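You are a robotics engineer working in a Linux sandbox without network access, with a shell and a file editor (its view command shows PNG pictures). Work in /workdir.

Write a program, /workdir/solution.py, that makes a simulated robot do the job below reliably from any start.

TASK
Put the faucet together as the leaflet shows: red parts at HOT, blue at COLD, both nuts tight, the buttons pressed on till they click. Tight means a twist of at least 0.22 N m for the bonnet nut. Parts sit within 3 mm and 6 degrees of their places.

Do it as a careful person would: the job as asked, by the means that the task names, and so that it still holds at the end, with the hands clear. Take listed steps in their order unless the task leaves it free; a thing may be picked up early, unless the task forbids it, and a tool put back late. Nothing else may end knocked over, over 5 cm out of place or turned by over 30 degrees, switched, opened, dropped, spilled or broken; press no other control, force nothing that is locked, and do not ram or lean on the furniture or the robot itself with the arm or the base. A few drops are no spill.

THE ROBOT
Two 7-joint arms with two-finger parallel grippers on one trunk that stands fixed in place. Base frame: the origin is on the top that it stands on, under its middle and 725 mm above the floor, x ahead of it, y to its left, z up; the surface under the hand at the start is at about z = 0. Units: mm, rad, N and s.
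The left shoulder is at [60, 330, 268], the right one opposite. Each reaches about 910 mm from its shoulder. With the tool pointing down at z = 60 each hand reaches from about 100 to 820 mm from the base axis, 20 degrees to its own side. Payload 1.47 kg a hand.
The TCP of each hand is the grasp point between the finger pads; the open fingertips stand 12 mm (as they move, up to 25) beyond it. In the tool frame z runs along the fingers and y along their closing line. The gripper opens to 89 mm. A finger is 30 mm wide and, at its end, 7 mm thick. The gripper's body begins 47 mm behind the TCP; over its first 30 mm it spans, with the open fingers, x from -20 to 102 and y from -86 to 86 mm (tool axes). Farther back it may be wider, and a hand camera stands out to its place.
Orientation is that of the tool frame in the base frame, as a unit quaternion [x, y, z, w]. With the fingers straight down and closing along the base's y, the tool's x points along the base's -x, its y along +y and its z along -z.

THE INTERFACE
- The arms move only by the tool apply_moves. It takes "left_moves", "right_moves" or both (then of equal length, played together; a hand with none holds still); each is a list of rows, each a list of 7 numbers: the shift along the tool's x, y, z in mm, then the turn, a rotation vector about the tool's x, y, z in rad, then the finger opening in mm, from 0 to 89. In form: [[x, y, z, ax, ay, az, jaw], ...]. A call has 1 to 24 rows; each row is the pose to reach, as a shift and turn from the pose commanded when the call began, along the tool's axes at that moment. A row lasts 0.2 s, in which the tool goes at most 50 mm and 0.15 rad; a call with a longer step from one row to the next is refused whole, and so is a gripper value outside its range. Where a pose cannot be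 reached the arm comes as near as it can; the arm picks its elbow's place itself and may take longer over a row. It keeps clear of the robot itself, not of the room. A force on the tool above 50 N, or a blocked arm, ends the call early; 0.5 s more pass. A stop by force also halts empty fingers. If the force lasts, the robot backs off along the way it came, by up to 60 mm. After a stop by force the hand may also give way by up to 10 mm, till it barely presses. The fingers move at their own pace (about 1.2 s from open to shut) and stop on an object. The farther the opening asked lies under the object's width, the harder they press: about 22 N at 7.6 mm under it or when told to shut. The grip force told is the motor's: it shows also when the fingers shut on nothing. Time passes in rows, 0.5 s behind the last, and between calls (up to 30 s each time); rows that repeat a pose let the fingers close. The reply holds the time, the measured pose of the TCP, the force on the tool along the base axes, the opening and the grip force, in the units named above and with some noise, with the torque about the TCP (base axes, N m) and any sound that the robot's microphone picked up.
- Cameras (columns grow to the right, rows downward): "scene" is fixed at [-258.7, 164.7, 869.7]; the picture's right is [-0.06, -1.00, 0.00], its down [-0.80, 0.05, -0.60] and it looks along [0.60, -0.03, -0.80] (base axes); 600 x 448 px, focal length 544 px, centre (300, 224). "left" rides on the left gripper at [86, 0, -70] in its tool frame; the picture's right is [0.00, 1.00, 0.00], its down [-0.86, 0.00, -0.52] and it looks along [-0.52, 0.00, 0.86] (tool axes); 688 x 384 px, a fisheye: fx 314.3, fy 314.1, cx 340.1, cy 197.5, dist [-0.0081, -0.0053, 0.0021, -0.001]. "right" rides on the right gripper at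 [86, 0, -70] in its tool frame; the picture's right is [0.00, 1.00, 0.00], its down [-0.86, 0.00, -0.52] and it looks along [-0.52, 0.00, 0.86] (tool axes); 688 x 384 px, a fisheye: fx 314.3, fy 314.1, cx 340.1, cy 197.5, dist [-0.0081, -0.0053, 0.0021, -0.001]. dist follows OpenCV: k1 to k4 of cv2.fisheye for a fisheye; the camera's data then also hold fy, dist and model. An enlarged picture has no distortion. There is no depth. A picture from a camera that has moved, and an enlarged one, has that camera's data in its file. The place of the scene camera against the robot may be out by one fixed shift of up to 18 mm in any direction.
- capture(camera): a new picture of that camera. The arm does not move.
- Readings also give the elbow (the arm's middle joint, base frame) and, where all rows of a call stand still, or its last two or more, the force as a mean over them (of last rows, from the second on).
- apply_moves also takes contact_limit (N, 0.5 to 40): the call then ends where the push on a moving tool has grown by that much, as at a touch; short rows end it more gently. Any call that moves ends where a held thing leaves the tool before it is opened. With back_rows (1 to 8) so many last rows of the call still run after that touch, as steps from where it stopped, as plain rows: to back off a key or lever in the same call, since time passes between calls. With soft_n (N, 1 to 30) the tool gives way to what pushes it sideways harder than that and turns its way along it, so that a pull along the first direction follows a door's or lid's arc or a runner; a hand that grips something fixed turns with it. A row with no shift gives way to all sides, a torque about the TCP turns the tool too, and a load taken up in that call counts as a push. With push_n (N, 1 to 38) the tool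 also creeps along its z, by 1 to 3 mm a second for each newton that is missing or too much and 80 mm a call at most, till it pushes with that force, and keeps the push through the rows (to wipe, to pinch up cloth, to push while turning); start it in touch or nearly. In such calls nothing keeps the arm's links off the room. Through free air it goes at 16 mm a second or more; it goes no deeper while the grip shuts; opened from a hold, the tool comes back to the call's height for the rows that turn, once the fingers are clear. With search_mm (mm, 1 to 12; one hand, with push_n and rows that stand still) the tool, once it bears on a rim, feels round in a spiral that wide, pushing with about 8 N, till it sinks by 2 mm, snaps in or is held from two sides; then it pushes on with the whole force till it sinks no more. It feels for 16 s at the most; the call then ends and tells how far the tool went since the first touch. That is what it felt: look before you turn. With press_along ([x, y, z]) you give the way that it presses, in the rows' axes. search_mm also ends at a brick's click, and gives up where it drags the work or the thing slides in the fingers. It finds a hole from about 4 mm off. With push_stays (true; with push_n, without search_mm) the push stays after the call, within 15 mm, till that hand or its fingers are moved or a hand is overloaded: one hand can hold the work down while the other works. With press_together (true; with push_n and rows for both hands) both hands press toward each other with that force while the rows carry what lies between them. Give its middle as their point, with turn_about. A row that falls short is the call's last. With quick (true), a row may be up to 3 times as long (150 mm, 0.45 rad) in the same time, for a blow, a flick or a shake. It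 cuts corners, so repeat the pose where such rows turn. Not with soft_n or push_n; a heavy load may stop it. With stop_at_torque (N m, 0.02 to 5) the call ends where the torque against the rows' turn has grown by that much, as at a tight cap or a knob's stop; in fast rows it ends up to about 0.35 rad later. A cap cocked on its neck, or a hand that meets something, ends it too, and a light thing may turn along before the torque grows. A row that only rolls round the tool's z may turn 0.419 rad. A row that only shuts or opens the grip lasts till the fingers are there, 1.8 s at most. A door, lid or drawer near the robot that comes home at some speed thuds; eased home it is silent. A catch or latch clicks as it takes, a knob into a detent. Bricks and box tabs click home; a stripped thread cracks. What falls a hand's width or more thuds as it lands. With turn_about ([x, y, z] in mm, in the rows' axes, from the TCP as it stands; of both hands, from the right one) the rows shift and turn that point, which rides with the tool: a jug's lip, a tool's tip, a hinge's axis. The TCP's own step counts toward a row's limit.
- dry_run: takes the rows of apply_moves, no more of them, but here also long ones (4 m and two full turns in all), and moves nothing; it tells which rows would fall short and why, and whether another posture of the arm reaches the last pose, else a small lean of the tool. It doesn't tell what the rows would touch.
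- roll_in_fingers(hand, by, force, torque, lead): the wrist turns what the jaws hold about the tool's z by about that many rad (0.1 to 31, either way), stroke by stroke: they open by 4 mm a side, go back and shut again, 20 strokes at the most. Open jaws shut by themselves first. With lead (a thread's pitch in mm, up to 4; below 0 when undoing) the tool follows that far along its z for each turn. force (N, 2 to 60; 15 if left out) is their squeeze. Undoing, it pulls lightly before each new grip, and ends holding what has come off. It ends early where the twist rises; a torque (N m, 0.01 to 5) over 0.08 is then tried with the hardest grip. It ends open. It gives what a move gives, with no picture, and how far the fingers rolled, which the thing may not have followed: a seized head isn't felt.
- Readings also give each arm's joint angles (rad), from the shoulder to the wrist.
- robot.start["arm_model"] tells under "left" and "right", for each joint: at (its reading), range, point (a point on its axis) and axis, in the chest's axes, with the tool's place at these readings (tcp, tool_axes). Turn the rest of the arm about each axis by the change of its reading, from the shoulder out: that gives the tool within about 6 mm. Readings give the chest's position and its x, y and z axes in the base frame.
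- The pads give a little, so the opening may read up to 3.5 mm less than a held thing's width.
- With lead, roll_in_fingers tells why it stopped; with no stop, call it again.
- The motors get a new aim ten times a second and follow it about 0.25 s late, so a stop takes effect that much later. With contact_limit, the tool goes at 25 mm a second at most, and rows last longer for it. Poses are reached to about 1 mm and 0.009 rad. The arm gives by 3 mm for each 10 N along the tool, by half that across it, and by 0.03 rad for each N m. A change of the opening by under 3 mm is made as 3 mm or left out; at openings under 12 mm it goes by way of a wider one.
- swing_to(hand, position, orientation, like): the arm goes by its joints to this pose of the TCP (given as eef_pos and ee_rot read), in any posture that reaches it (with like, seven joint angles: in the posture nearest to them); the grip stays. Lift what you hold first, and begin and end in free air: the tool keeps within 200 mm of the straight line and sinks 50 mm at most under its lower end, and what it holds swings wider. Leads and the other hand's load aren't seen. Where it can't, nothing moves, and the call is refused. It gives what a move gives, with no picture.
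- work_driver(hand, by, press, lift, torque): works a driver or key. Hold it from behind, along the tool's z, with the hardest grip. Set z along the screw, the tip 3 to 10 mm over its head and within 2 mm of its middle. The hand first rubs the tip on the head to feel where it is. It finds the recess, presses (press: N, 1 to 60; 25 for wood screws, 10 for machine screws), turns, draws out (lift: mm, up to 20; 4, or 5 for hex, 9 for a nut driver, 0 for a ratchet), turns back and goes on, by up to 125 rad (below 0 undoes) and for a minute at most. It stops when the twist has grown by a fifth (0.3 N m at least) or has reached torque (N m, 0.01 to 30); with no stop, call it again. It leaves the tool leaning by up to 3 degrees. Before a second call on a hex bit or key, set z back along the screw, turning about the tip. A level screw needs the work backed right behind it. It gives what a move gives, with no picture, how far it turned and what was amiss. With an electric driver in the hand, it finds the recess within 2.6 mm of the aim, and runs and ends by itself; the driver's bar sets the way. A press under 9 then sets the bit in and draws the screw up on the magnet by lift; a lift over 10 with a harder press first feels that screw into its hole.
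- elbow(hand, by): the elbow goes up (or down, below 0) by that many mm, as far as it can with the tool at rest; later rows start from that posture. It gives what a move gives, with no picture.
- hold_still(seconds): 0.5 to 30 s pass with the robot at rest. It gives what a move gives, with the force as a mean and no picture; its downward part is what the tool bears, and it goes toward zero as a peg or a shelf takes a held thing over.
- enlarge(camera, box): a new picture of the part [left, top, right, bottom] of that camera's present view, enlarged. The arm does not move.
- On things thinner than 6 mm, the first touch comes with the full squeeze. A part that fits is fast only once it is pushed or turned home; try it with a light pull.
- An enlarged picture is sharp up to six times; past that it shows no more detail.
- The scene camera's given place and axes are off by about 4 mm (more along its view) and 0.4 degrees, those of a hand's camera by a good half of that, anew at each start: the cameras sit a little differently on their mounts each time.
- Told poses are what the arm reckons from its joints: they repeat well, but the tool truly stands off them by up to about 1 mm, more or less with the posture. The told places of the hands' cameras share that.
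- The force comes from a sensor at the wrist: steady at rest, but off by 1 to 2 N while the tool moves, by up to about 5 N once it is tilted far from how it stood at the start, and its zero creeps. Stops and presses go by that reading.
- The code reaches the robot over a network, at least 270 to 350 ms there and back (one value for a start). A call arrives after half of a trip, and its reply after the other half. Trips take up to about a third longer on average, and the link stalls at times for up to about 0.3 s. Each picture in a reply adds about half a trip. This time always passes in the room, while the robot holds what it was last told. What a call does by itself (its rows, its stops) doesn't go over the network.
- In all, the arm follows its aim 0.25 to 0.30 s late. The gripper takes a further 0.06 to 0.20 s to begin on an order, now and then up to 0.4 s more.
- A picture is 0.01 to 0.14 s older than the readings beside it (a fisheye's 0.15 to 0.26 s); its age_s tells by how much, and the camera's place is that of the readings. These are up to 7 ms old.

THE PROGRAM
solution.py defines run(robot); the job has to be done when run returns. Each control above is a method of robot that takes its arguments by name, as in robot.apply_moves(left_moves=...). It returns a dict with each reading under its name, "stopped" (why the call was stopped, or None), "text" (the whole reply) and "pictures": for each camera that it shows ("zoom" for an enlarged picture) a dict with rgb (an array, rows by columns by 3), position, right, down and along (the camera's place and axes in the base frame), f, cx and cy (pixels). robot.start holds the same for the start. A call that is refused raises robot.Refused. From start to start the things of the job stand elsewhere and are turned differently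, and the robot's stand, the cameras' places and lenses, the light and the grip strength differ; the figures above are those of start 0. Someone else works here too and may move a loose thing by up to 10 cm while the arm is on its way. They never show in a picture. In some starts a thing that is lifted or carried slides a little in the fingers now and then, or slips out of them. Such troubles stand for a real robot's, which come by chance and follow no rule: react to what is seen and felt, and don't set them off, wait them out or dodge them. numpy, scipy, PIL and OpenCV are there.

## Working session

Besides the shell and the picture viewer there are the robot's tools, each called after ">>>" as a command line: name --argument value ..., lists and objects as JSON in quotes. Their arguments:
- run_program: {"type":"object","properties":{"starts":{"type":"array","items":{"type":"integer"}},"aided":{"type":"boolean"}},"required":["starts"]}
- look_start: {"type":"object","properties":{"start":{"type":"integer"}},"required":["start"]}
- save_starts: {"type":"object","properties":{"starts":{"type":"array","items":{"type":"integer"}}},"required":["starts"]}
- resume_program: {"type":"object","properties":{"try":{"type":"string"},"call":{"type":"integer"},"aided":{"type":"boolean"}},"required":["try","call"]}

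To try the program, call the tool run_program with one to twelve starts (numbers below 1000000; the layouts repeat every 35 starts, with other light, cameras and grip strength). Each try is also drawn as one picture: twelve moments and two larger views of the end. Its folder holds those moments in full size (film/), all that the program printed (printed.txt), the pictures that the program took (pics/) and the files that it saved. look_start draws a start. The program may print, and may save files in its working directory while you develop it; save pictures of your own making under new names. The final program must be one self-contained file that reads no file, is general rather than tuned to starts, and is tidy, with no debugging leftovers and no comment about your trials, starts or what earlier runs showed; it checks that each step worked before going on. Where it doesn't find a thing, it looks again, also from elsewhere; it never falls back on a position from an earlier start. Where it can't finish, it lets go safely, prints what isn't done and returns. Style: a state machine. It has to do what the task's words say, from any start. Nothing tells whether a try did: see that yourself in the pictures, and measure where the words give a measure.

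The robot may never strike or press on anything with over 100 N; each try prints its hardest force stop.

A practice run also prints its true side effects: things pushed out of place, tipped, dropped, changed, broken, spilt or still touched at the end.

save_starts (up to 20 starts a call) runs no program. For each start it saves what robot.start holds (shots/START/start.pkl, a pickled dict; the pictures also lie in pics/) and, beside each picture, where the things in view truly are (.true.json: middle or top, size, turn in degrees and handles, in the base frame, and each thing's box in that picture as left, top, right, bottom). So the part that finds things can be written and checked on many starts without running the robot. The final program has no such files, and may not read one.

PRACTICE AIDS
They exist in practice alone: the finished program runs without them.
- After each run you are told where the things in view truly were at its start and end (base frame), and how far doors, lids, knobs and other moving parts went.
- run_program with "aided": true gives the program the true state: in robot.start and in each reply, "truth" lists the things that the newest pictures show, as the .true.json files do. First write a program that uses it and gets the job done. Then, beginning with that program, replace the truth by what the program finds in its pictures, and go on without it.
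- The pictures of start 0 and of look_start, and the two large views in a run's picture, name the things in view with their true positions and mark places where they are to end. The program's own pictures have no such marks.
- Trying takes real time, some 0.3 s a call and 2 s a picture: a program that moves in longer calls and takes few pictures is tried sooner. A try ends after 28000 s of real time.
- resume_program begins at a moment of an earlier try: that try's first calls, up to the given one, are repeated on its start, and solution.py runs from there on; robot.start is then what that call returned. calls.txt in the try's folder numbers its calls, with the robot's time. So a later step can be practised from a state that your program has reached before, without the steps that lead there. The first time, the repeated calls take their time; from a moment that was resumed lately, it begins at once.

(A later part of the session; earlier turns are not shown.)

```bash
cd /workdir/dev; cat p9_job.py
```

```text
# --------------------------------------------------------------------------
# Taking stock of the loose parts
# --------------------------------------------------------------------------

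def locate(part, closeup, place, reach):
    """Sets the pose of a part that lies near the place; returns the match, or None if it isn't there."""
    shape, place = part.looks, at_height(place, part.ground)
    match = closeup.fit_resting(shape, place, shape.rests[shape is ROD.shape:], reach, part.pose)
    note("locate", part, match)  #dev
    part.level = part.ground
    if match.support < 0.82 and match.filled > 0 and shape is part.kind.shape:
        leaning = closeup.fit_leaning(shape, place, reach, part.pose)
        foot = leaning.pose.world(shape.points)[:, 2].min()
        note("  leaning", leaning, foot)  #dev
        if leaning.credible() and leaning.support > max(0.72, match.support + 0.12) and -10 < foot - part.ground < 20:
            match = leaning
            if foot < part.ground + 8:
                sight = match.pose.world(shape.middle) - closeup.view.position
                match.pose = match.pose.moved(sight * (part.ground - foot) / sight[2])
            else:
                part.level = foot
    if not match.credible():
        return None
    part.pose, part.merit = match.pose, match.score + 0.01 * shape.size
    if part.kind is BUTTON and part.level_axis():
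        middle = part.middle()
        yaw = read_letter(closeup.view, middle + BUTTON.shape.middle, part.paint)
        part.lettered = yaw is not None
        axes = spin(yaw) if part.lettered else turn([0.0, math.pi, 0.0])
        part.pose = BUTTON.shape.resting(axes, at_height(middle, part.level))
    return match


def spun(part, closeup, pose):
    """The pose of a held part, turned about its axis as its lugs or its letter show."""
    shape = part.kind.shape
    if part.kind is CARTRIDGE:
        return closeup.by_lugs(shape, pose)
    yaw = read_letter(closeup.view, pose.world(shape.height * UP), part.paint) if part.lettered else None
    if yaw is None:
        return pose
    return pose.turned(wrap(yaw - bearing(pose.axes[:, 0])) * pose.axes[:, 2], pose.origin)


def identify(bench, arm, places, kinds, reach, support=0.0):
    """Adds the part of one of these kinds that lies near one of the places; tells whether there is one."""
    size = max(kind.shape.size for kind, _ in kinds)
    closeup = bench.closeup(arm, places[0] + 10 * UP, reach + max(size, 37), kinds[0][1])
    found = []
    for (kind, paint), place in itertools.product(kinds, places):
        part = Part(kind, paint, None, place[2])
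        match = locate(part, closeup, place, reach)
        if match and match.support > support and bench.bears(part):
            found.append(part)
    if found:
        bench.enter(max(found, key=lambda part: part.merit))
    return bool(found)


def take_stock(bench, arm, look, feet):
    """Adds the things in the arm's wide view to those that are known."""
    for pixel, kinds, area in bench.spot(look, feet):
        places = bench.levels(look.view, pixel)
        if bench.knows(look.view, pixel) or not places:
            continue
        known = area < 2400 and identify(bench, arm, places, kinds, 45 if kinds[0][0] is ROD else 25)
        if not known and kinds[0][1] and area > 1000:
            bench.note_stranger(look.view, pixel)
            note("stranger", look.view.on_level(pixel, 40), area)  #dev


# --------------------------------------------------------------------------
# The job
# --------------------------------------------------------------------------

class Job:
    """Each state does its piece of the work and returns the next state; a Setback leads to recover."""

    STATIONS = ((330, 170, 540), (250, 170, 560), (430, 170, 560))
    PATIENCE = 14
    MARGINS = ((10, 1.5), (3, 0.5), (1, -1.5))
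    TORQUES = (0.34, 0.34, 0.34, 0.34, 0.28)

    def __init__(self, robot):
        self.robot = robot
        self.arms = [Arm(robot, "left", 1), Arm(robot, "right", -1)]
        self.bench = self.mover = self.planner = self.steps = None
        self.arm = self.part = self.grasp = self.margin = self.hint = None
        self.attempts, self.tight = 0, False
        self.troubles = (Setback, robot.Refused, ValueError, cv2.error)

    @property
    def step(self):
        return self.steps[0]

    # ---- states that look

    def survey(self):
        """Finds the faucet, the leaflet, the block and the parts from above."""
        looks = [Colours(arm.view(arm.lens)) for arm in self.arms]
        for x, y, z in self.STATIONS:
            for arm in 2 * sorted(self.arms, key=lambda arm: arm.sign * arm.tool.origin[1]):
                axes = pointing_down(math.pi, LOOK_DOWN)
                station = Pose([x, arm.sign * y, z] - axes @ arm.mount.origin, axes)
                if station.distance_to(arm.tool) > 5:
                    with contextlib.suppress(self.robot.Refused):
                        arm.swing(station, arm.posture(station))
            looks += [Colours(arm.capture()) for arm in self.arms]
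            faucet, hot = find_faucet(looks) or (None, None)
            leaflet = faucet and find_leaflet(looks, faucet)
            block = faucet and find_block(looks, near(faucet.origin, 600) & ~near(faucet.world([*BOARD_MIDDLE, 0]), 120))
            if leaflet and block:
                break
        else:
            raise Setback("the faucet, its leaflet or the block isn't in sight")
        note("survey", faucet.origin, math.degrees(faucet.yaw), hot, block.origin, leaflet.origin)  #dev
        self.bench = Bench(faucet, leaflet, block, looks)
        self.mover = Mover(self.robot, self.arms, self.bench)
        self.planner = Planner(self.mover)
        sides = ((hot, "HOT"), (-hot, "COLD"))
        self.steps = [Step(kind, *side) for kind in KINDS[:-1] for side in sides] + [Step(ROD, 0, "the middle")]
        self.bench.note_rod()
        for arm, look in zip(self.arms, looks[-2:]):
            take_stock(self.bench, arm, look, [other.foot() for other in self.arms])
        return self.sight_seats

    def sight_seats(self):
        """Each arm finds the seats from several sides, and with them how its camera sits."""
        for arm in self.arms:
            if arm.faucet is None:
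                self.arm = arm
                arm.mount_error, arm.faucet = self.seats_by(arm)
                self.bench.faucet = arm.faucet
        self.look_round(lambda: all(self.bench.missing(step.kind, step.paint) <= 0 for step in self.steps),
                        self.bench.faucet.origin, 350, 6)
        return self.choose

    def search(self):
        """Looks for the step's part, first where it was last; parts that it may have been taken for are seen anew."""
        bench = self.bench
        bench.unseen = bench.open_ground.copy()
        for part in bench.loose:
            part.doubted = part.paint == self.step.paint and not part.mounted
        hint = bench.faucet.origin if self.hint is None else self.hint
        if self.look_round(self.in_stock, hint, 200, 2) or self.comb() or self.look_round(self.in_stock, hint, 250, 14):
            return self.choose
        self.step.setbacks += 3
        self.step.searches += 1
        raise Setback(f"the part for the {self.step} isn't in sight")

    # ---- states that fetch a part

    def choose(self):
        """Picks out the next part and a grip on it."""
        if not self.steps or max(self.step.setbacks, self.step.regrips) >= self.PATIENCE:
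            return self.finish
        self.bench.allowance, self.margin = self.MARGINS[0]
        hemmed = self.planner.hemmed_in(self.steps)
        self.grasp = hemmed and self.planner.best_grasp([hemmed], None, self.arm, self.margin)
        if self.grasp:
            return self.pick
        parts = self.bench.stock(self.step)
        if not parts or not (self.in_stock() or self.step.searches):
            return self.search
        for self.bench.allowance, self.margin in self.MARGINS:
            self.grasp = self.planner.best_grasp(parts, self.step, self.arm, self.margin)
            if self.grasp:
                return self.pick
        self.forget(parts[0])
        raise Setback(f"there is no way to grip the {parts[0]}")

    def pick(self):
        """Looks at the part from close by, grips it and lifts it."""
        grasp, step = self.grasp, self.step
        arm, part = self.arm, self.part = grasp.arm, grasp.part
        wanted = step if step.takes(part) else None
        arm.grip(grasp.opening)
        step.shunned.append(grasp)
        self.mover.travel(arm, grasp.hover)
        step.shunned.pop()
        if not part.mounted:
            self.sight_part(grasp)
        grasp = self.grasp = grasp.renewed()
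        if not grasp.approach(self.mover.room(part), self.margin - 1) or not self.planner.leads_on(grasp, wanted):
            raise Setback(f"the {part} needs another grip")
        arm.grip(grasp.opening)
        way = arm.way(grasp.tool, 5, grasp.hover)
        reached = arm.follow(arm.way(way[1]) + way[2:] + [grasp.tool], contact_limit=6)
        self.forget(part)
        if not reached:
            step.shunned.append(grasp)
            arm.go(grasp.hover)
            raise Setback(f"the hand didn't get down to the {part}")
        tool = arm.tool
        arm.grip(0)
        if not (max(0.5, grasp.width - 4.5) < arm.width < grasp.width + 4 or part.kind is CARTRIDGE and 5 < arm.width < 12):
            step.shunned.append(grasp)
            arm.let_go()
            arm.go(grasp.hover)
            raise Setback(f"the fingers didn't close on the {part}")
        arm.held, arm.held_width, arm.in_hand = part, arm.width, grasp.in_hand(tool)
        self.attempts, self.tight = 0, False
        self.sight_grip(arm)
        if part.looks is not part.kind.shape:
            part.looks, self.bench.rod_in_sleeve = part.kind.shape, False
        if part.mounted and not arm.go(arm.aim.moved(15 * UP), step=5, contact_limit=12):
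            return self.check
        arm.go(grasp.hover, step=15)
        return self.insert if wanted and grasp.direct() else self.set_down

    def set_down(self):
        """Puts the held part upright on a free spot, to be gripped anew."""
        arm, part = self.arm, self.part
        self.inspect(arm)
        tools = itertools.islice(self.planner.resting_places(arm, part, arm.in_hand, arm.width), 12)
        tool = next((tool for tool in tools if self.mover.reach(arm, tool.moved(60 * UP))), None)
        if tool is None:
            raise Setback(f"there is no place to set the {part} down")
        arm.follow([tool.moved(z * UP) for z in (35, 20, 14, 11, 8, 6, 4, 2, 0, -1)], contact_limit=3)
        pose, part.ground, part.level, part.mounted = arm.tool.carrying(arm.in_hand), 0.0, 0.0, False
        if pose.tilt() < part.kind.tipping + 0.1:
            pose = pose.turned(unit(np.cross(pose.axes[:, 2], UP) + 1e-9) * pose.tilt(), pose.world(part.kind.shape.middle))
        part.pose = part.kind.shape.resting(pose.axes, at_height(pose.world(part.kind.shape.middle), 0))
        arm.let_go()
        arm.go(arm.aim.moved(70 * UP), step=20)
        self.bench.loose.append(part)
        self.bench.used.append(at_height(part.middle(), 0))
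        self.step.regrips += 1
        self.step.setbacks = min(self.step.setbacks, self.PATIENCE - 5)
        return self.choose

    # ---- states that fit a part

    def insert(self):
        """Lowers the held part into or onto its place."""
        arm, kind = self.arm, self.step.kind
        self.attempts += 1
        self.line_up(arm)
        self.inspect(arm)
        tool = self.line_up(arm)
        entry = kind.entry - kind.rest
        heights = {*(entry + np.array([16, 12, 8, 5, 2.5, 0, -2, -4])), *np.arange(-5, 10, 2.0), *np.arange(9, entry, 3.5)}
        arm.go(tool.moved((entry + 20) * UP))
        arm.follow([tool.moved(z * UP) for z in sorted(heights, reverse=True)], contact_limit=4)
        note("excess", self.excess())  #dev
        arm.heard = ""
        if self.excess() > 1.5:
            arm.push(8, search_mm=4)
            note("excess after search", self.excess())  #dev
            if self.excess() < entry - 2:
                arm.go(Pose(arm.aim.origin, tool.axes), contact_limit=6)
        if self.excess() > {NUT: 3.0, BUTTON: 2.0}.get(kind, 10.0):
            raise Setback(f"the {self.step} doesn't go down")
        if kind is ROD and not self.captive(arm):
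            raise Setback("the rod has missed its tube")
        self.part.pose = Pose(self.step.place(arm.faucet, kind.home), tool.axes @ arm.in_hand.axes)
        return {NUT: self.tighten, BUTTON: self.click}.get(kind, self.check)

    def tighten(self):
        """Runs the nut down its thread and twists it tight; a twist that comes too soon is tried again."""
        arm, level = self.arm, NUT.rest
        arm.push(4, rows=2)
        for torque in self.TORQUES:
            self.surround_nut(arm, max(level, NUT.home))
            rolled, reason = arm.screw(24, torque=torque)
            level -= rolled * THREAD_LEAD / (2 * math.pi)
            if "twist" in reason and (level < NUT.home - 0.15 or rolled < 0.6):
                self.tight = True
                break
        return self.check

    def loosen(self):
        """Runs a nut that is cocked or slack back off its thread, to be put on anew."""
        arm, part = self.arm, self.part
        arm.grip(2 * NUT.shape.radius + PLAY)
        self.surround_nut(arm, part.level)
        for _ in range(3):
            if "come off" in arm.screw(-24)[1]:
                break
        arm.let_go()
        part.pose, part.level = Pose(self.step.place(arm.faucet, NUT.rest), part.pose.axes), NUT.rest
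        raise Setback(f"the {self.step} didn't get tight")

    def click(self):
        """Presses the button on."""
        self.press(self.arm, (9, 13))
        note("heard", self.arm.heard)  #dev
        return self.check

    def check(self):
        """Lets go of the part and feels whether it is home."""
        arm, step, part = self.arm, self.step, self.part
        kind = step.kind
        if arm.held:
            arm.let_go()
        self.mover.rise(arm, kind.home + kind.shape.height + 60)
        log_truth(arm, part, part.pose)  #dev
        excess = self.feel_top(arm)
        note("check", part, "felt", excess)  #dev
        if kind is BUTTON and excess is not None and abs(excess) < 5:
            self.press(arm, (12, 20))
            excess = min(excess, 0.0) if "snap" in arm.heard else excess
        self.mover.rise(arm, CRUISE + 8)
        if excess is None or excess < -4:
            self.hint = part.middle()
            raise Setback(f"the {step} isn't there")
        if excess < 2.2 and (self.tight or kind is not NUT):
            self.bench.placed.append(part)
            self.steps.pop(0)
            self.hint, self.bench.used = None, []
            return self.choose
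        part.pose, part.level, part.mounted = part.pose.moved(excess * UP), kind.home + excess, True
        self.bench.loose.append(part)
        if kind is NUT and part.engaged():
            return self.loosen
        if kind is CARTRIDGE:
            part.pose = part.pose.turned(QUARTER * UP, part.pose.origin)
        raise Setback(f"the {step} sits {excess:.1f} mm high")

    # ---- states for trouble and for the end

    def after(self, setback):
        """The state that follows a setback."""
        print(f"Setback: {setback}.")
        if not self.steps:
            return self.finish
        arm, step = self.arm, self.step
        step.setbacks += 1
        if isinstance(setback, Dropped):
            self.hint, arm.held, arm.heard = arm.tool.carrying(arm.in_hand).origin, None, ""
            if step.takes(self.part) and apart(self.hint, step.place(arm.faucet, 0)) < 10:
                self.part.pose = step.result(arm.faucet).pose
                return self.check
        return self.recover if step.setbacks < self.PATIENCE else self.give_up

    def recover(self):
        """Gets the hand into free air and takes the step up again."""
        arm = self.arm
        if arm and arm.held:
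            self.mover.rise(arm, HOVER)
            return self.insert if 0 < self.attempts < 3 else self.set_down
        if arm:
            self.mover.rise(arm, 100)
        return self.choose if all(arm.faucet for arm in self.arms) else self.sight_seats

    def give_up(self):
        """Sets down what is still held: on a free spot, or else right below the hand."""
        arm = self.arm
        if arm and arm.held:
            with self.whatever_happens():
                self.mover.rise(arm, HOVER)
                self.set_down()
        if arm and arm.held:
            with self.whatever_happens():
                arm.go(Pose(at_height(arm.aim.origin, 0), arm.aim.axes), step=5, contact_limit=3)
            with self.whatever_happens():
                arm.let_go()
        return self.finish

    def finish(self):
        """Takes the hands clear and tells what is left to do."""
        for arm in self.arms if self.bench else ():
            other = self.mover.other(arm)
            with self.whatever_happens():
                if not arm.parked:
                    self.mover.rise(arm, CRUISE + 8)
                    self.mover.park(arm, self.mover.parking_places(arm, other.solids(other.joints)))
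        if self.steps == []:
            print("The faucet is put together.")
        else:
            print("Not done:", ", ".join(map(str, self.steps or ["the whole faucet"])))

    # ---- pieces of the states

    def whatever_happens(self):
        return contextlib.suppress(*self.troubles)

    def in_stock(self):
        return self.bench.missing(self.step.kind, self.step.paint) <= 0

    def forget(self, part):
        self.bench.loose.remove(part)
        self.hint = part.middle()

    def seats_by(self, arm):
        """The error in the mount of the arm's camera, and the faucet's frame as that arm finds it."""
        faucet, room, sightings = self.bench.faucet, self.mover.room(), []
        outward = bearing(faucet.origin - arm.chain.shoulder)
        for yaw, height in zip((135, 45, -45, -135, -90, 0, 90, 150), 2 * (230, 165, 165, 230)):
            tool = Pose(faucet.world([0, 0, height]), pointing_down(outward + arm.sign * math.radians(yaw)))
            if fits(arm, room, tool, 89, 15) is None:
                continue
            self.mover.travel(arm, tool)
            picture = arm.enlarge(faucet.world([0, 0, SEAT_TOP]), 78)
            view = arm.view(picture)
            for side in (1, -1):
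                bore = find_bore(view, faucet.world([0, side * SEAT_OFFSET, SEAT_TOP]), faucet.yaw)
                if bore is not None:
                    sightings.append((picture, arm.tool.axes, side, view.project(bore)))
            found = len(sightings) >= 7 and calibrate(sightings, faucet)
            if found:
                return found
        raise Setback(f"the {arm.name} camera doesn't make out the seats")

    def look_round(self, content, hint, spread, looks):
        """Looks at unseen ground round the hint till content() holds."""
        for _ in range(looks):
            place = None if content() else self.bench.next_sight(hint, spread)
            if place is None:
                break
            next(self.looks_at(place, self.step.searches, 3), None)
        return content()

    def looks_at(self, place, first, count):
        """Looks at the place from one vantage after the other, yielding after each look."""
        for self.arm, tool in itertools.islice(self.mover.vantages(place, self.arm), first, first + count):
            if self.mover.reach(self.arm, tool):
                self.look(self.arm)
                yield self.arm

    def comb(self):
        """Goes over the wooden tops, where pale parts don't stand out in a wide view."""
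        kinds = [(self.step.kind, self.step.paint)]
        for spots, views in zip(self.bench.tops(), (3, 1)):
            for arm in self.looks_at(np.mean(spots, 0), self.step.searches, views):
                for spot in spots:
                    if self.in_stock() or identify(self.bench, arm, [spot], kinds, 48, support=0.7) and self.in_stock():
                        return True
        return False

    def look(self, arm):
        """Takes stock of what the arm's camera shows."""
        bench = self.bench
        arm.grip(89)
        look = Colours(arm.capture())
        block = bench.rod_in_sleeve and bench.missing(ROD, None) > 0 and find_block([look], near(bench.block.origin, 150))
        if block:
            bench.block = block
            bench.note_rod()
        take_stock(bench, arm, look, [other.foot() for other in self.arms])

    def sight_part(self, grasp):
        """Renews the pose of the part that the hand hovers over."""
        part, before = grasp.part, grasp.part.pose
        closeup = self.bench.closeup(grasp.arm, part.middle(), part.kind.shape.size + 22, part.paint)
        if locate(part, closeup, part.middle(), 18):
            if abs(part.pose.tilt() - before.tilt()) > 0.5:
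                self.step.shunned.append(grasp)
                raise Setback(f"the {part} lies otherwise than it seemed")
        elif not self.step.shuns(part):
            self.step.shunned.append(grasp)
            self.forget(part)
            raise Setback(f"the {part} is no longer where it was")

    def sight_grip(self, arm):
        """Sees how the part has come to sit in the fingers, before it is lifted."""
        shape, expected = arm.held.looks, arm.tool.carrying(arm.in_hand)
        closeup = self.bench.closeup(arm, expected.world(shape.middle), shape.size + 14, arm.held.paint)
        match = closeup.fit_gripped(shape, arm.tool, arm.width, expected)
        note("gripped", match.support, (match.pose.origin - expected.origin) @ arm.tool.axes)  #dev
        if match.support > 0.55:
            arm.in_hand = arm.tool.inverse().carrying(spun(arm.held, closeup, match.pose))

    def inspect(self, arm):
        """Sees whether the part has slid in the fingers, and how."""
        part, former = arm.held, arm.tool.carrying(arm.in_hand)
        shape, pivot = part.kind.shape, former.world(self.grasp.point)
        closeup = self.bench.closeup(arm, former.world(shape.middle), shape.size + 14, part.paint)
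        stiffness = 0.15 if self.attempts % 2 == 0 else 0.8
        part.pose = spun(part, closeup, closeup.fit_carried(shape, arm.tool, arm.width, former, pivot, stiffness))
        log_truth(arm, part, part.pose)  #dev
        note("carried", (part.pose.world(self.grasp.point) - pivot) @ arm.tool.axes, np.degrees(rotvec(part.pose.axes @ former.axes.T) @ arm.tool.axes))  #dev
        arm.in_hand = arm.tool.inverse().carrying(part.pose)

    def line_up(self, arm):
        """Brings the held part over its place; returns the tool's pose that puts it there."""
        goal = self.planner.placing(arm, arm.held, arm.in_hand, arm.width, self.step)
        if goal is None:
            self.attempts = 0
            raise Setback(f"the hand has no room at the {self.step}")
        tool = goal.carrying(arm.in_hand.inverse())
        hover = tool.moved((HOVER - self.step.kind.rest) * UP)
        if hover.distance_to(arm.aim) > 25 or hover.angle_to(arm.aim) > 0.3:
            self.mover.travel(arm, hover)
        return tool

    def excess(self):
        """How far the held part is above the height at which it should come to rest."""
        return self.arm.tool.carrying(self.arm.in_hand).origin[2] - self.step.kind.rest

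    def captive(self, arm):
        """Whether the held part is held from both sides."""
        middle, blocked = arm.aim, []
        for side in (1, -1):
            blocked.append(not arm.go(middle.moved(side * 4.5 * middle.axes[:, 1]), step=0.75, contact_limit=2.5))
            note("wiggle", (arm.tool.origin - middle.origin) @ middle.axes)  #dev
            arm.go(middle)
        return all(blocked)

    def over_place(self, arm, height, width):
        """The upright pose of the tool with the fingertips at a height over the step's place."""
        return Pose(self.step.place(arm.faucet, height + tip_depth(width)), pointing_down(yaw_of(arm.aim.axes)))

    def surround_nut(self, arm, level):
        """Sets the fingers squarely round a nut whose foot is at that level, unless they are there."""
        centred = self.over_place(arm, level + NUT.floor, 2 * NUT.shape.radius)
        for _ in range(3):
            if centred.distance_to(arm.tool) < 2 and arm.tool.tilt() > math.pi - 0.03:
                break
            if arm.held:
                arm.let_go()
            arm.go(centred, step=4, contact_limit=6)

    def feel_top(self, arm):
        """How far the top of the step's part is above its due height, or None if the fingertips meet nothing."""
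        kind = self.step.kind
        arm.grip(kind.straddle)
        tool = self.over_place(arm, kind.home + kind.shape.height, arm.width)
        arm.go(tool.moved(60 * UP))
        met = not arm.follow([tool.moved(z * UP) for z in (*range(55, 9, -5), *range(8, -6, -2))], contact_limit=3)
        return arm.tool.origin[2] - tool.origin[2] if met else None

    def press(self, arm, forces):
        """Presses with one force after the other till a snap is heard."""
        for force in forces:
            if "snap" not in arm.heard:
                arm.push(force, rows=4)


def run(robot):
    job = Job(robot)
    log_start(job)  #dev
    state = job.survey
    while state:
        note("STATE", getattr(state, "__name__", ""), job.steps and job.step)  #dev
        try:
            state = state()
        except job.troubles as setback:
            if not isinstance(setback, (Setback, robot.Refused)): note(__import__("traceback").format_exc())  #dev
            note("SETBACK", setback)  #dev
            state = job.after(setback)
```

```bash
cd /workdir/dev; cat x_inject.py; python3 summ.py '019_*' | cut -c1-220 | head -150
```

```text
DROPS = 2
_insert, _tighten, _line_up = Job.insert, Job.tighten, Job.line_up
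def _rng(job):
    if not hasattr(job, "rng"):
        job.rng = np.random.default_rng(1 + int(abs(job.bench.block.origin[0]) * 70 + abs(job.bench.block.origin[1]) * 10))
        job.drop_plan = set(job.rng.choice(9, DROPS, replace=False, p=np.array([1] * 8 + [2]) / 10).tolist())
        job.rod_miss = job.rng.uniform() < 0.4; job.nut_redo = job.rng.uniform() < 0.2
        note("INJECT", job.drop_plan, job.rod_miss, job.nut_redo)
    return job.rng
def insert(self):
    rng = _rng(self); idx = 9 - len(self.steps); arm = self.arm
    if idx in self.drop_plan and self.attempts == 0:
        self.drop_plan.remove(idx)
        goal = self.planner.placing(arm, arm.held, arm.in_hand, arm.width, self.step)
        if goal is not None:
            hover = goal.carrying(arm.in_hand.inverse()).moved((HOVER - self.step.kind.rest) * UP)
            f = rng.uniform(0.05, 1); here = arm.aim.origin
            g = Pose(at_height(here + f * (hover.origin - here), hover.origin[2] + rng.uniform(0, 15)), hover.axes if f > .5 else arm.aim.axes)
            if self.mover.reach(arm, g):
                part = arm.held; arm.held = None; arm.jaw = min(89., arm.width + 12)
                d = unit(at_height(hover.origin - here, 0) + 1e-3) * rng.uniform(0, 25)
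                arm.follow([g.moved(d * k) for k in (-1, -1, -.5, .5, 1.5)])
                arm.grip(0); note("INJECTED DROP", part, g.origin, f)
                raise Dropped("injected drop of the %s" % part)
    return _insert(self)
def line_up(self, arm):
    tool = _line_up(self, arm)
    if self.step.kind is ROD and self.rod_miss and self.attempts == 1:
        note("INJECTED MISS"); return tool.moved(10 * heading(arm.faucet.yaw + math.pi * 0.9))
    return tool
def tighten(self):
    r = _tighten(self)
    if self.nut_redo: self.nut_redo = self.tight = False; note("INJECTED SLACK")
    return r
Job.insert, Job.line_up, Job.tighten = insert, line_up, tighten
== 019_start112 2644.9 
   30.6 stranger [ 221.08 -640.09   40.  ] 1937.09
   122.4 insert red cartridge at HOT | SETBACK injected drop of the red cartridge
   196.8 pick red cartridge at HOT | gripped 0.34 [ 1.02  0.18 -0.  ]
   200.8 set_down red cartridge at HOT | steady 0.35 [1.48 0.18 0.  ]
   331.4 insert nut at HOT | carried [-1.02  0.06 -0.  ] [0. 0. 0.]
   574.2 loosen nut at HOT | SETBACK the nut at HOT didn't get tight
   837.6 loosen nut at HOT | SETBACK the nut at HOT didn't get tight
   1035.5 loosen nut at HOT | SETBACK the nut at HOT didn't get tight
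   1287.6 loosen nut at HOT | SETBACK the nut at HOT didn't get tight
   1487.1 loosen nut at HOT | SETBACK the nut at HOT didn't get tight
   1543.2 loosen nut at HOT | SETBACK the nut at HOT didn't get tight
   1803.6 loosen nut at HOT | SETBACK the nut at HOT didn't get tight
   1985.8 loosen nut at HOT | SETBACK the nut at HOT didn't get tight
   2013.5 insert nut at HOT | excess 3.80
   2028.4 insert nut at HOT | excess after search -0.29
   2271.9 pick handle at HOT | SETBACK the fingers didn't close on the handle
   2401.3 insert red button at HOT | carried [-0.27  0.05  0.  ] [-0.   -0.   -0.92]
   2449.8 insert blue button at COLD | carried [-0.21 -0.27  0.  ] [-0.    0.    2.89]
   2494.3 insert rod at the middle | ['heard: thud']
   2496.1 insert rod at the middle | SETBACK injected drop of the rod
   2519.9 pick rod at the middle | stopped in row 1 (left hand): the held thing left the tool; the commanded pose is now the measured one
   2522.9 pick rod at the middle | SETBACK the fingers didn't close on the rod
   2581.1 pick rod at the middle | SETBACK the rod needs another grip
   felt -0.20 -0.10 -0.23 4.57 4.77 4.57 4.73 4.57 4.57 4.57 0.27 0.07 -0.21 -0.41 -0.10 -0.10 0.10 | turned [': 18.85', "turned None | ['fingers rolled: -16.249']", "turned it has come off its thread and is still held |
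== 019_start113 1786.8 
   117.5 insert red cartridge at HOT | carried [ 0.   -0.3   1.09] [0. 0. 0.]
   164.3 insert blue cartridge at COLD | steady 0.51 [ 0.28  0.01 -0.  ]
   164.3 insert blue cartridge at COLD | carried [-0.02  0.02  3.79] [ 0.   -0.63 -0.  ]
   440.3 loosen nut at HOT | SETBACK the nut at HOT didn't get tight
   509.8 loosen nut at HOT | SETBACK the nut at HOT didn't get tight
   650.5 loosen nut at HOT | SETBACK the nut at HOT didn't get tight
   776.4 loosen nut at HOT | SETBACK the nut at HOT didn't get tight
   853.8 loosen nut at HOT | SETBACK the nut at HOT didn't get tight
   933.4 loosen nut at HOT | SETBACK the nut at HOT didn't get tight
   1183.1 loosen nut at HOT | SETBACK the nut at HOT didn't get tight
   1260.2 loosen nut at HOT | SETBACK the nut at HOT didn't get tight
   1339.4 loosen nut at HOT | SETBACK the nut at HOT didn't get tight
   1417.3 loosen nut at HOT | SETBACK the nut at HOT didn't get tight
   1516.5 loosen nut at HOT | SETBACK the nut at HOT didn't get tight
   1595.4 loosen nut at HOT | SETBACK the nut at HOT didn't get tight
   1673.3 loosen nut at HOT | SETBACK the nut at HOT didn't get tight
   1781.9 loosen nut at HOT | SETBACK the nut at HOT didn't get tight
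   felt -0.10 -0.20 0.02 4.57 4.42 4.47 4.47 4.47 4.54 4.52 4.67 4.27 4.57 4.47 4.47 4.47 | turned [' 19.024', "turned None | ['fingers rolled: -14.155']", "turned it has come off its thread and is still held | ['fingers
== 019_start114  811.5 
   36.3 stranger [ 218.09 -650.7    40.  ] 1931.44
   99.8 calib res 0.44 3
   212.7 insert nut at HOT | ['heard: thud']
   214.7 insert nut at HOT | SETBACK injected drop of the nut
   372.1 pick nut at COLD | SETBACK the fingers didn't close on the nut
   558.6 insert handle at HOT | carried [-1.07  1.5   0.  ] [ 0.   -0.    0.03]
   604.3 insert handle at COLD | ['heard: thud']
   606.5 insert handle at COLD | SETBACK injected drop of the handle
   686.3 insert red button at HOT | carried [-0.23 -0.09 -0.  ] [-0.01 -0.   -1.34]
   738.8 insert blue button at COLD | excess 2.70
   741.7 insert blue button at COLD | excess after search -0.30
   felt -0.60 -0.70 -0.43 0.37 -0.11 -0.11 -0.00 0.10 -0.30 | turned [' 18.832', "turned None | ['fingers rolled: 15.184']", ': 3.595']
== 019_start115  464.0 
   15.0 stranger [265.88 410.51  40.  ] 3411.79
   26.8 stranger [270.31 409.75  40.  ] 3109.15
   87.7 calib res 0.62 4
   118.4 insert red cartridge at HOT | ['heard: thud']
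   119.9 insert red cartridge at HOT | SETBACK injected drop of the red cartridge
   209.5 pick red cartridge at HOT | gripped 0.48 [0.22 0.08 0.  ]
   213.4 set_down red cartridge at HOT | steady 0.47 [ 0.41 -0.09  0.  ]
   299.4 pick blue cartridge at COLD | gripped 0.59 [0.42 0.06 0.  ]
   306.5 insert blue cartridge at COLD | carried [-1.48 -0.22  0.  ] [  0.   0. -90.]
   464.0 tighten nut at HOT | SETBACK 89.2 is not a number from 0 to 89
   464.0 recover nut at HOT | SETBACK 89.2 is not a number from 0 to 89
   464.0 recover nut at HOT | SETBACK 89.2 is not a number from 0 to 89
   464.0 recover nut at HOT | SETBACK 89.2 is not a number from 0 to 89
   464.0 recover nut at HOT | SETBACK 89.2 is not a number from 0 to 89
   464.0 recover nut at HOT | SETBACK 89.2 is not a number from 0 to 89
   464.0 recover nut at HOT | SETBACK 89.2 is not a number from 0 to 89
   464.0 recover nut at HOT | SETBACK 89.2 is not a number from 0 to 89
   464.0 recover nut at HOT | SETBACK 89.2 is not a number from 0 to 89
   464.0 recover nut at HOT | SETBACK 89.2 is not a number from 0 to 89
   464.0 recover nut at HOT | SETBACK 89.2 is not a number from 0 to 89
   464.0 recover nut at HOT | SETBACK 89.2 is not a number from 0 to 89
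   464.0 recover nut at HOT | SETBACK 89.2 is not a number from 0 to 89
   464.0 recover nut at HOT | SETBACK 89.2 is not a number from 0 to 89
   felt -0.10 0.20 | turned ["turned None | ['fingers rolled: 16.93']", "turned the force on the tool changed by as much as was asked; the commanded pose is now the measured one | ['fingers rolled: 1.955']"]
== 019_start116  835.3 
   118.7 insert red cartridge at HOT | ['heard: thud']
   120.2 insert red cartridge at HOT | SETBACK injected drop of the red cartridge
   151.8 insert red cartridge at HOT | carried [-0.   -0.3   6.19] [ 0.   -0.88 -0.  ]
   229.2 pick nut at HOT | stopped in row 5 (left hand): the held thing left the tool; the commanded pose is now the measured one
   231.1 pick nut at HOT | SETBACK the nut left the fingers
   575.2 set_down handle at COLD | stopped (left hand): the held thing left the tool; the commanded pose is now the measured one
   577.0 set_down handle at COLD | SETBACK the handle left the fingers
   615.0 insert handle at COLD | excess 27.50
   619.1 insert handle at COLD | excess after search 0.39
   693.9 pick blue button at COLD | SETBACK the fingers didn't close on the blue button
   728.1 insert blue button at COLD | ['heard: thud']
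   729.6 insert blue button at COLD | SETBACK injected drop of the blue button
   felt -0.20 -0.10 -0.13 0.07 -0.13 -0.43 -0.30 -0.40 0.10 | turned [': 18.85', "turned None | ['fingers rolled: 16.93']", ': 2.321']
== 019_start117  527.5 
   10.1 stranger [-99.28 326.21  40.  ] 2792.07
   87.5 calib res 0.61 4
   123.6 insert red cartridge at HOT | SETBACK injected drop of the red cartridge
   123.6 check red cartridge at HOT | off 25.7 TRUTH expected [349.6   29.92  90.7 ] yaw -90.0 [('red cartridge', [339.0, 28.0, 114.0], 0.0, 0)]
   130.4 check red cartridge at HOT | SETBACK the red cartridge at HOT sits 23.4 mm high
   147.1 insert red cartridge at HOT | carried [-0.    0.03  1.61] [-0.   -1.37  0.  ]
   472.9 loosen nut at HOT | SETBACK the nut at HOT didn't get tight
   480.5 pick nut at HOT | SETBACK there is no clear way for the right arm
   483.4 pick nut at HOT | SETBACK there is no clear way for the left arm
   483.4 pick nut at HOT | SETBACK there is no clear way for the left arm
   495.2 pick nut at HOT | SETBACK there is no clear way for the right arm
   503.1 pick nut at HOT | SETBACK there is no clear way for the right arm
   503.1 pick nut at HOT | SETBACK there is no clear way for the left arm
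   503.1 pick nut at HOT | SETBACK there is no clear way for the left arm
   512.2 pick nut at HOT | SETBACK there is no clear way for the right arm
   519.5 pick nut at HOT | SETBACK there is no clear way for the right arm
   519.5 pick nut at HOT | SETBACK there is no clear way for the left arm
   527.5 pick nut at HOT | SETBACK there is no clear way for the right arm
   527.5 pick nut at HOT | SETBACK there is no clear way for the left arm
   527.5 pick nut at HOT | SETBACK there is no clear way for the left arm
   felt 23.40 -0.30 -0.30 -0.24 | turned ["turned None | ['fingers rolled: 17.453']", ': 1.484', "turned None | ['fingers rolled: -13.98']", "turned it has come off its thread and is still held | ['fingers rolled: -9.599
== 019_start118  998.4 
   189.7 insert nut at HOT | SETBACK injected drop of the nut
   576.8 insert handle at HOT | steady 0.57 [1.98 0.08 0.  ]
   576.8 insert handle at HOT | carried [0.01 0.03 2.95] [-0.   -0.   -0.01]
   664.6 insert red button at HOT | carried [-0.52 -0.27  0.  ] [ 0.   -0.    0.97]
   708.7 insert blue button at COLD | carried [-0.06  0.12 -0.  ] [ 0.   -0.   -2.64]
   750.3 insert rod at the middle | ['heard: thud']
   752.0 insert rod at the middle | SETBACK injected drop of the rod
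   777.9 pick rod at the middle | SETBACK the fingers didn't close on the rod
   803.8 pick rod at the middle | SETBACK the fingers didn't close on the rod
   829.6 pick rod at the middle | SETBACK the fingers didn't close on the rod
   856.4 pick rod at the middle | SETBACK the fingers didn't close on the rod
   877.6 pick rod at the middle | SETBACK the rod needs another grip
   894.2 set_down rod at the middle | steady 0.51 [-0.07 -0.4  -0.  ]
   894.2 set_down rod at the middle | off 4.9 TRUTH expected [507.45 146.41  86.91] yaw 63.0 [('pop-up rod', [509.0, 150.0, 84.0], -132.0, 66)]
   894.2 set_down rod at the middle | carried [ 0.01 -0.7  -6.59] [ 0.   -2.99 -0.  ]
   929.6 pick rod at the middle | SETBACK the fingers didn't close on the rod
   960.5 pick rod at the middle | gripped 0.94 [-2.08 -0.21  0.  ]
   felt 0.00 0.20 -0.44 0.16 -0.22 -0.51 -0.70 -0.60 -0.20 | turned ["turned None | ['fingers rolled: 19.024']", ': 0.157', "turned None | ['fingers rolled: 16.93']", ': 1.868']
== 019_start119  811.9 
   9.4 stranger [302.76 441.69  40.  ] 3416.83
   19.6 stranger [298.63 451.11  40.  ] 3111.44
   73.2 calib res 0.86 4
   110.9 insert red cartridge at HOT | excess 1.59
   118.0 insert red cartridge at HOT | excess after search 2.35
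   460.2 insert handle at HOT | ['heard: thud']
   462.2 insert handle at HOT | SETBACK injected drop of the handle
   590.5 set_down handle at COLD | off 2.7 TRUTH expected [ 631.5  -377.92   92.27] yaw -94.6 [('cross handle', [634.0, -379.0, 92.0], 85.0, 90)]
   625.3 insert handle at COLD | ['heard: thud']
   627.4 insert handle at COLD | SETBACK injected drop of the handle
   699.0 insert red button at HOT | carried [-0.54  0.21 -0.  ] [  -0.19    0.   -178.95]
   783.3 insert rod at the middle | carried [-0.91  0.19  0.  ] [0. 0. 0.]
```

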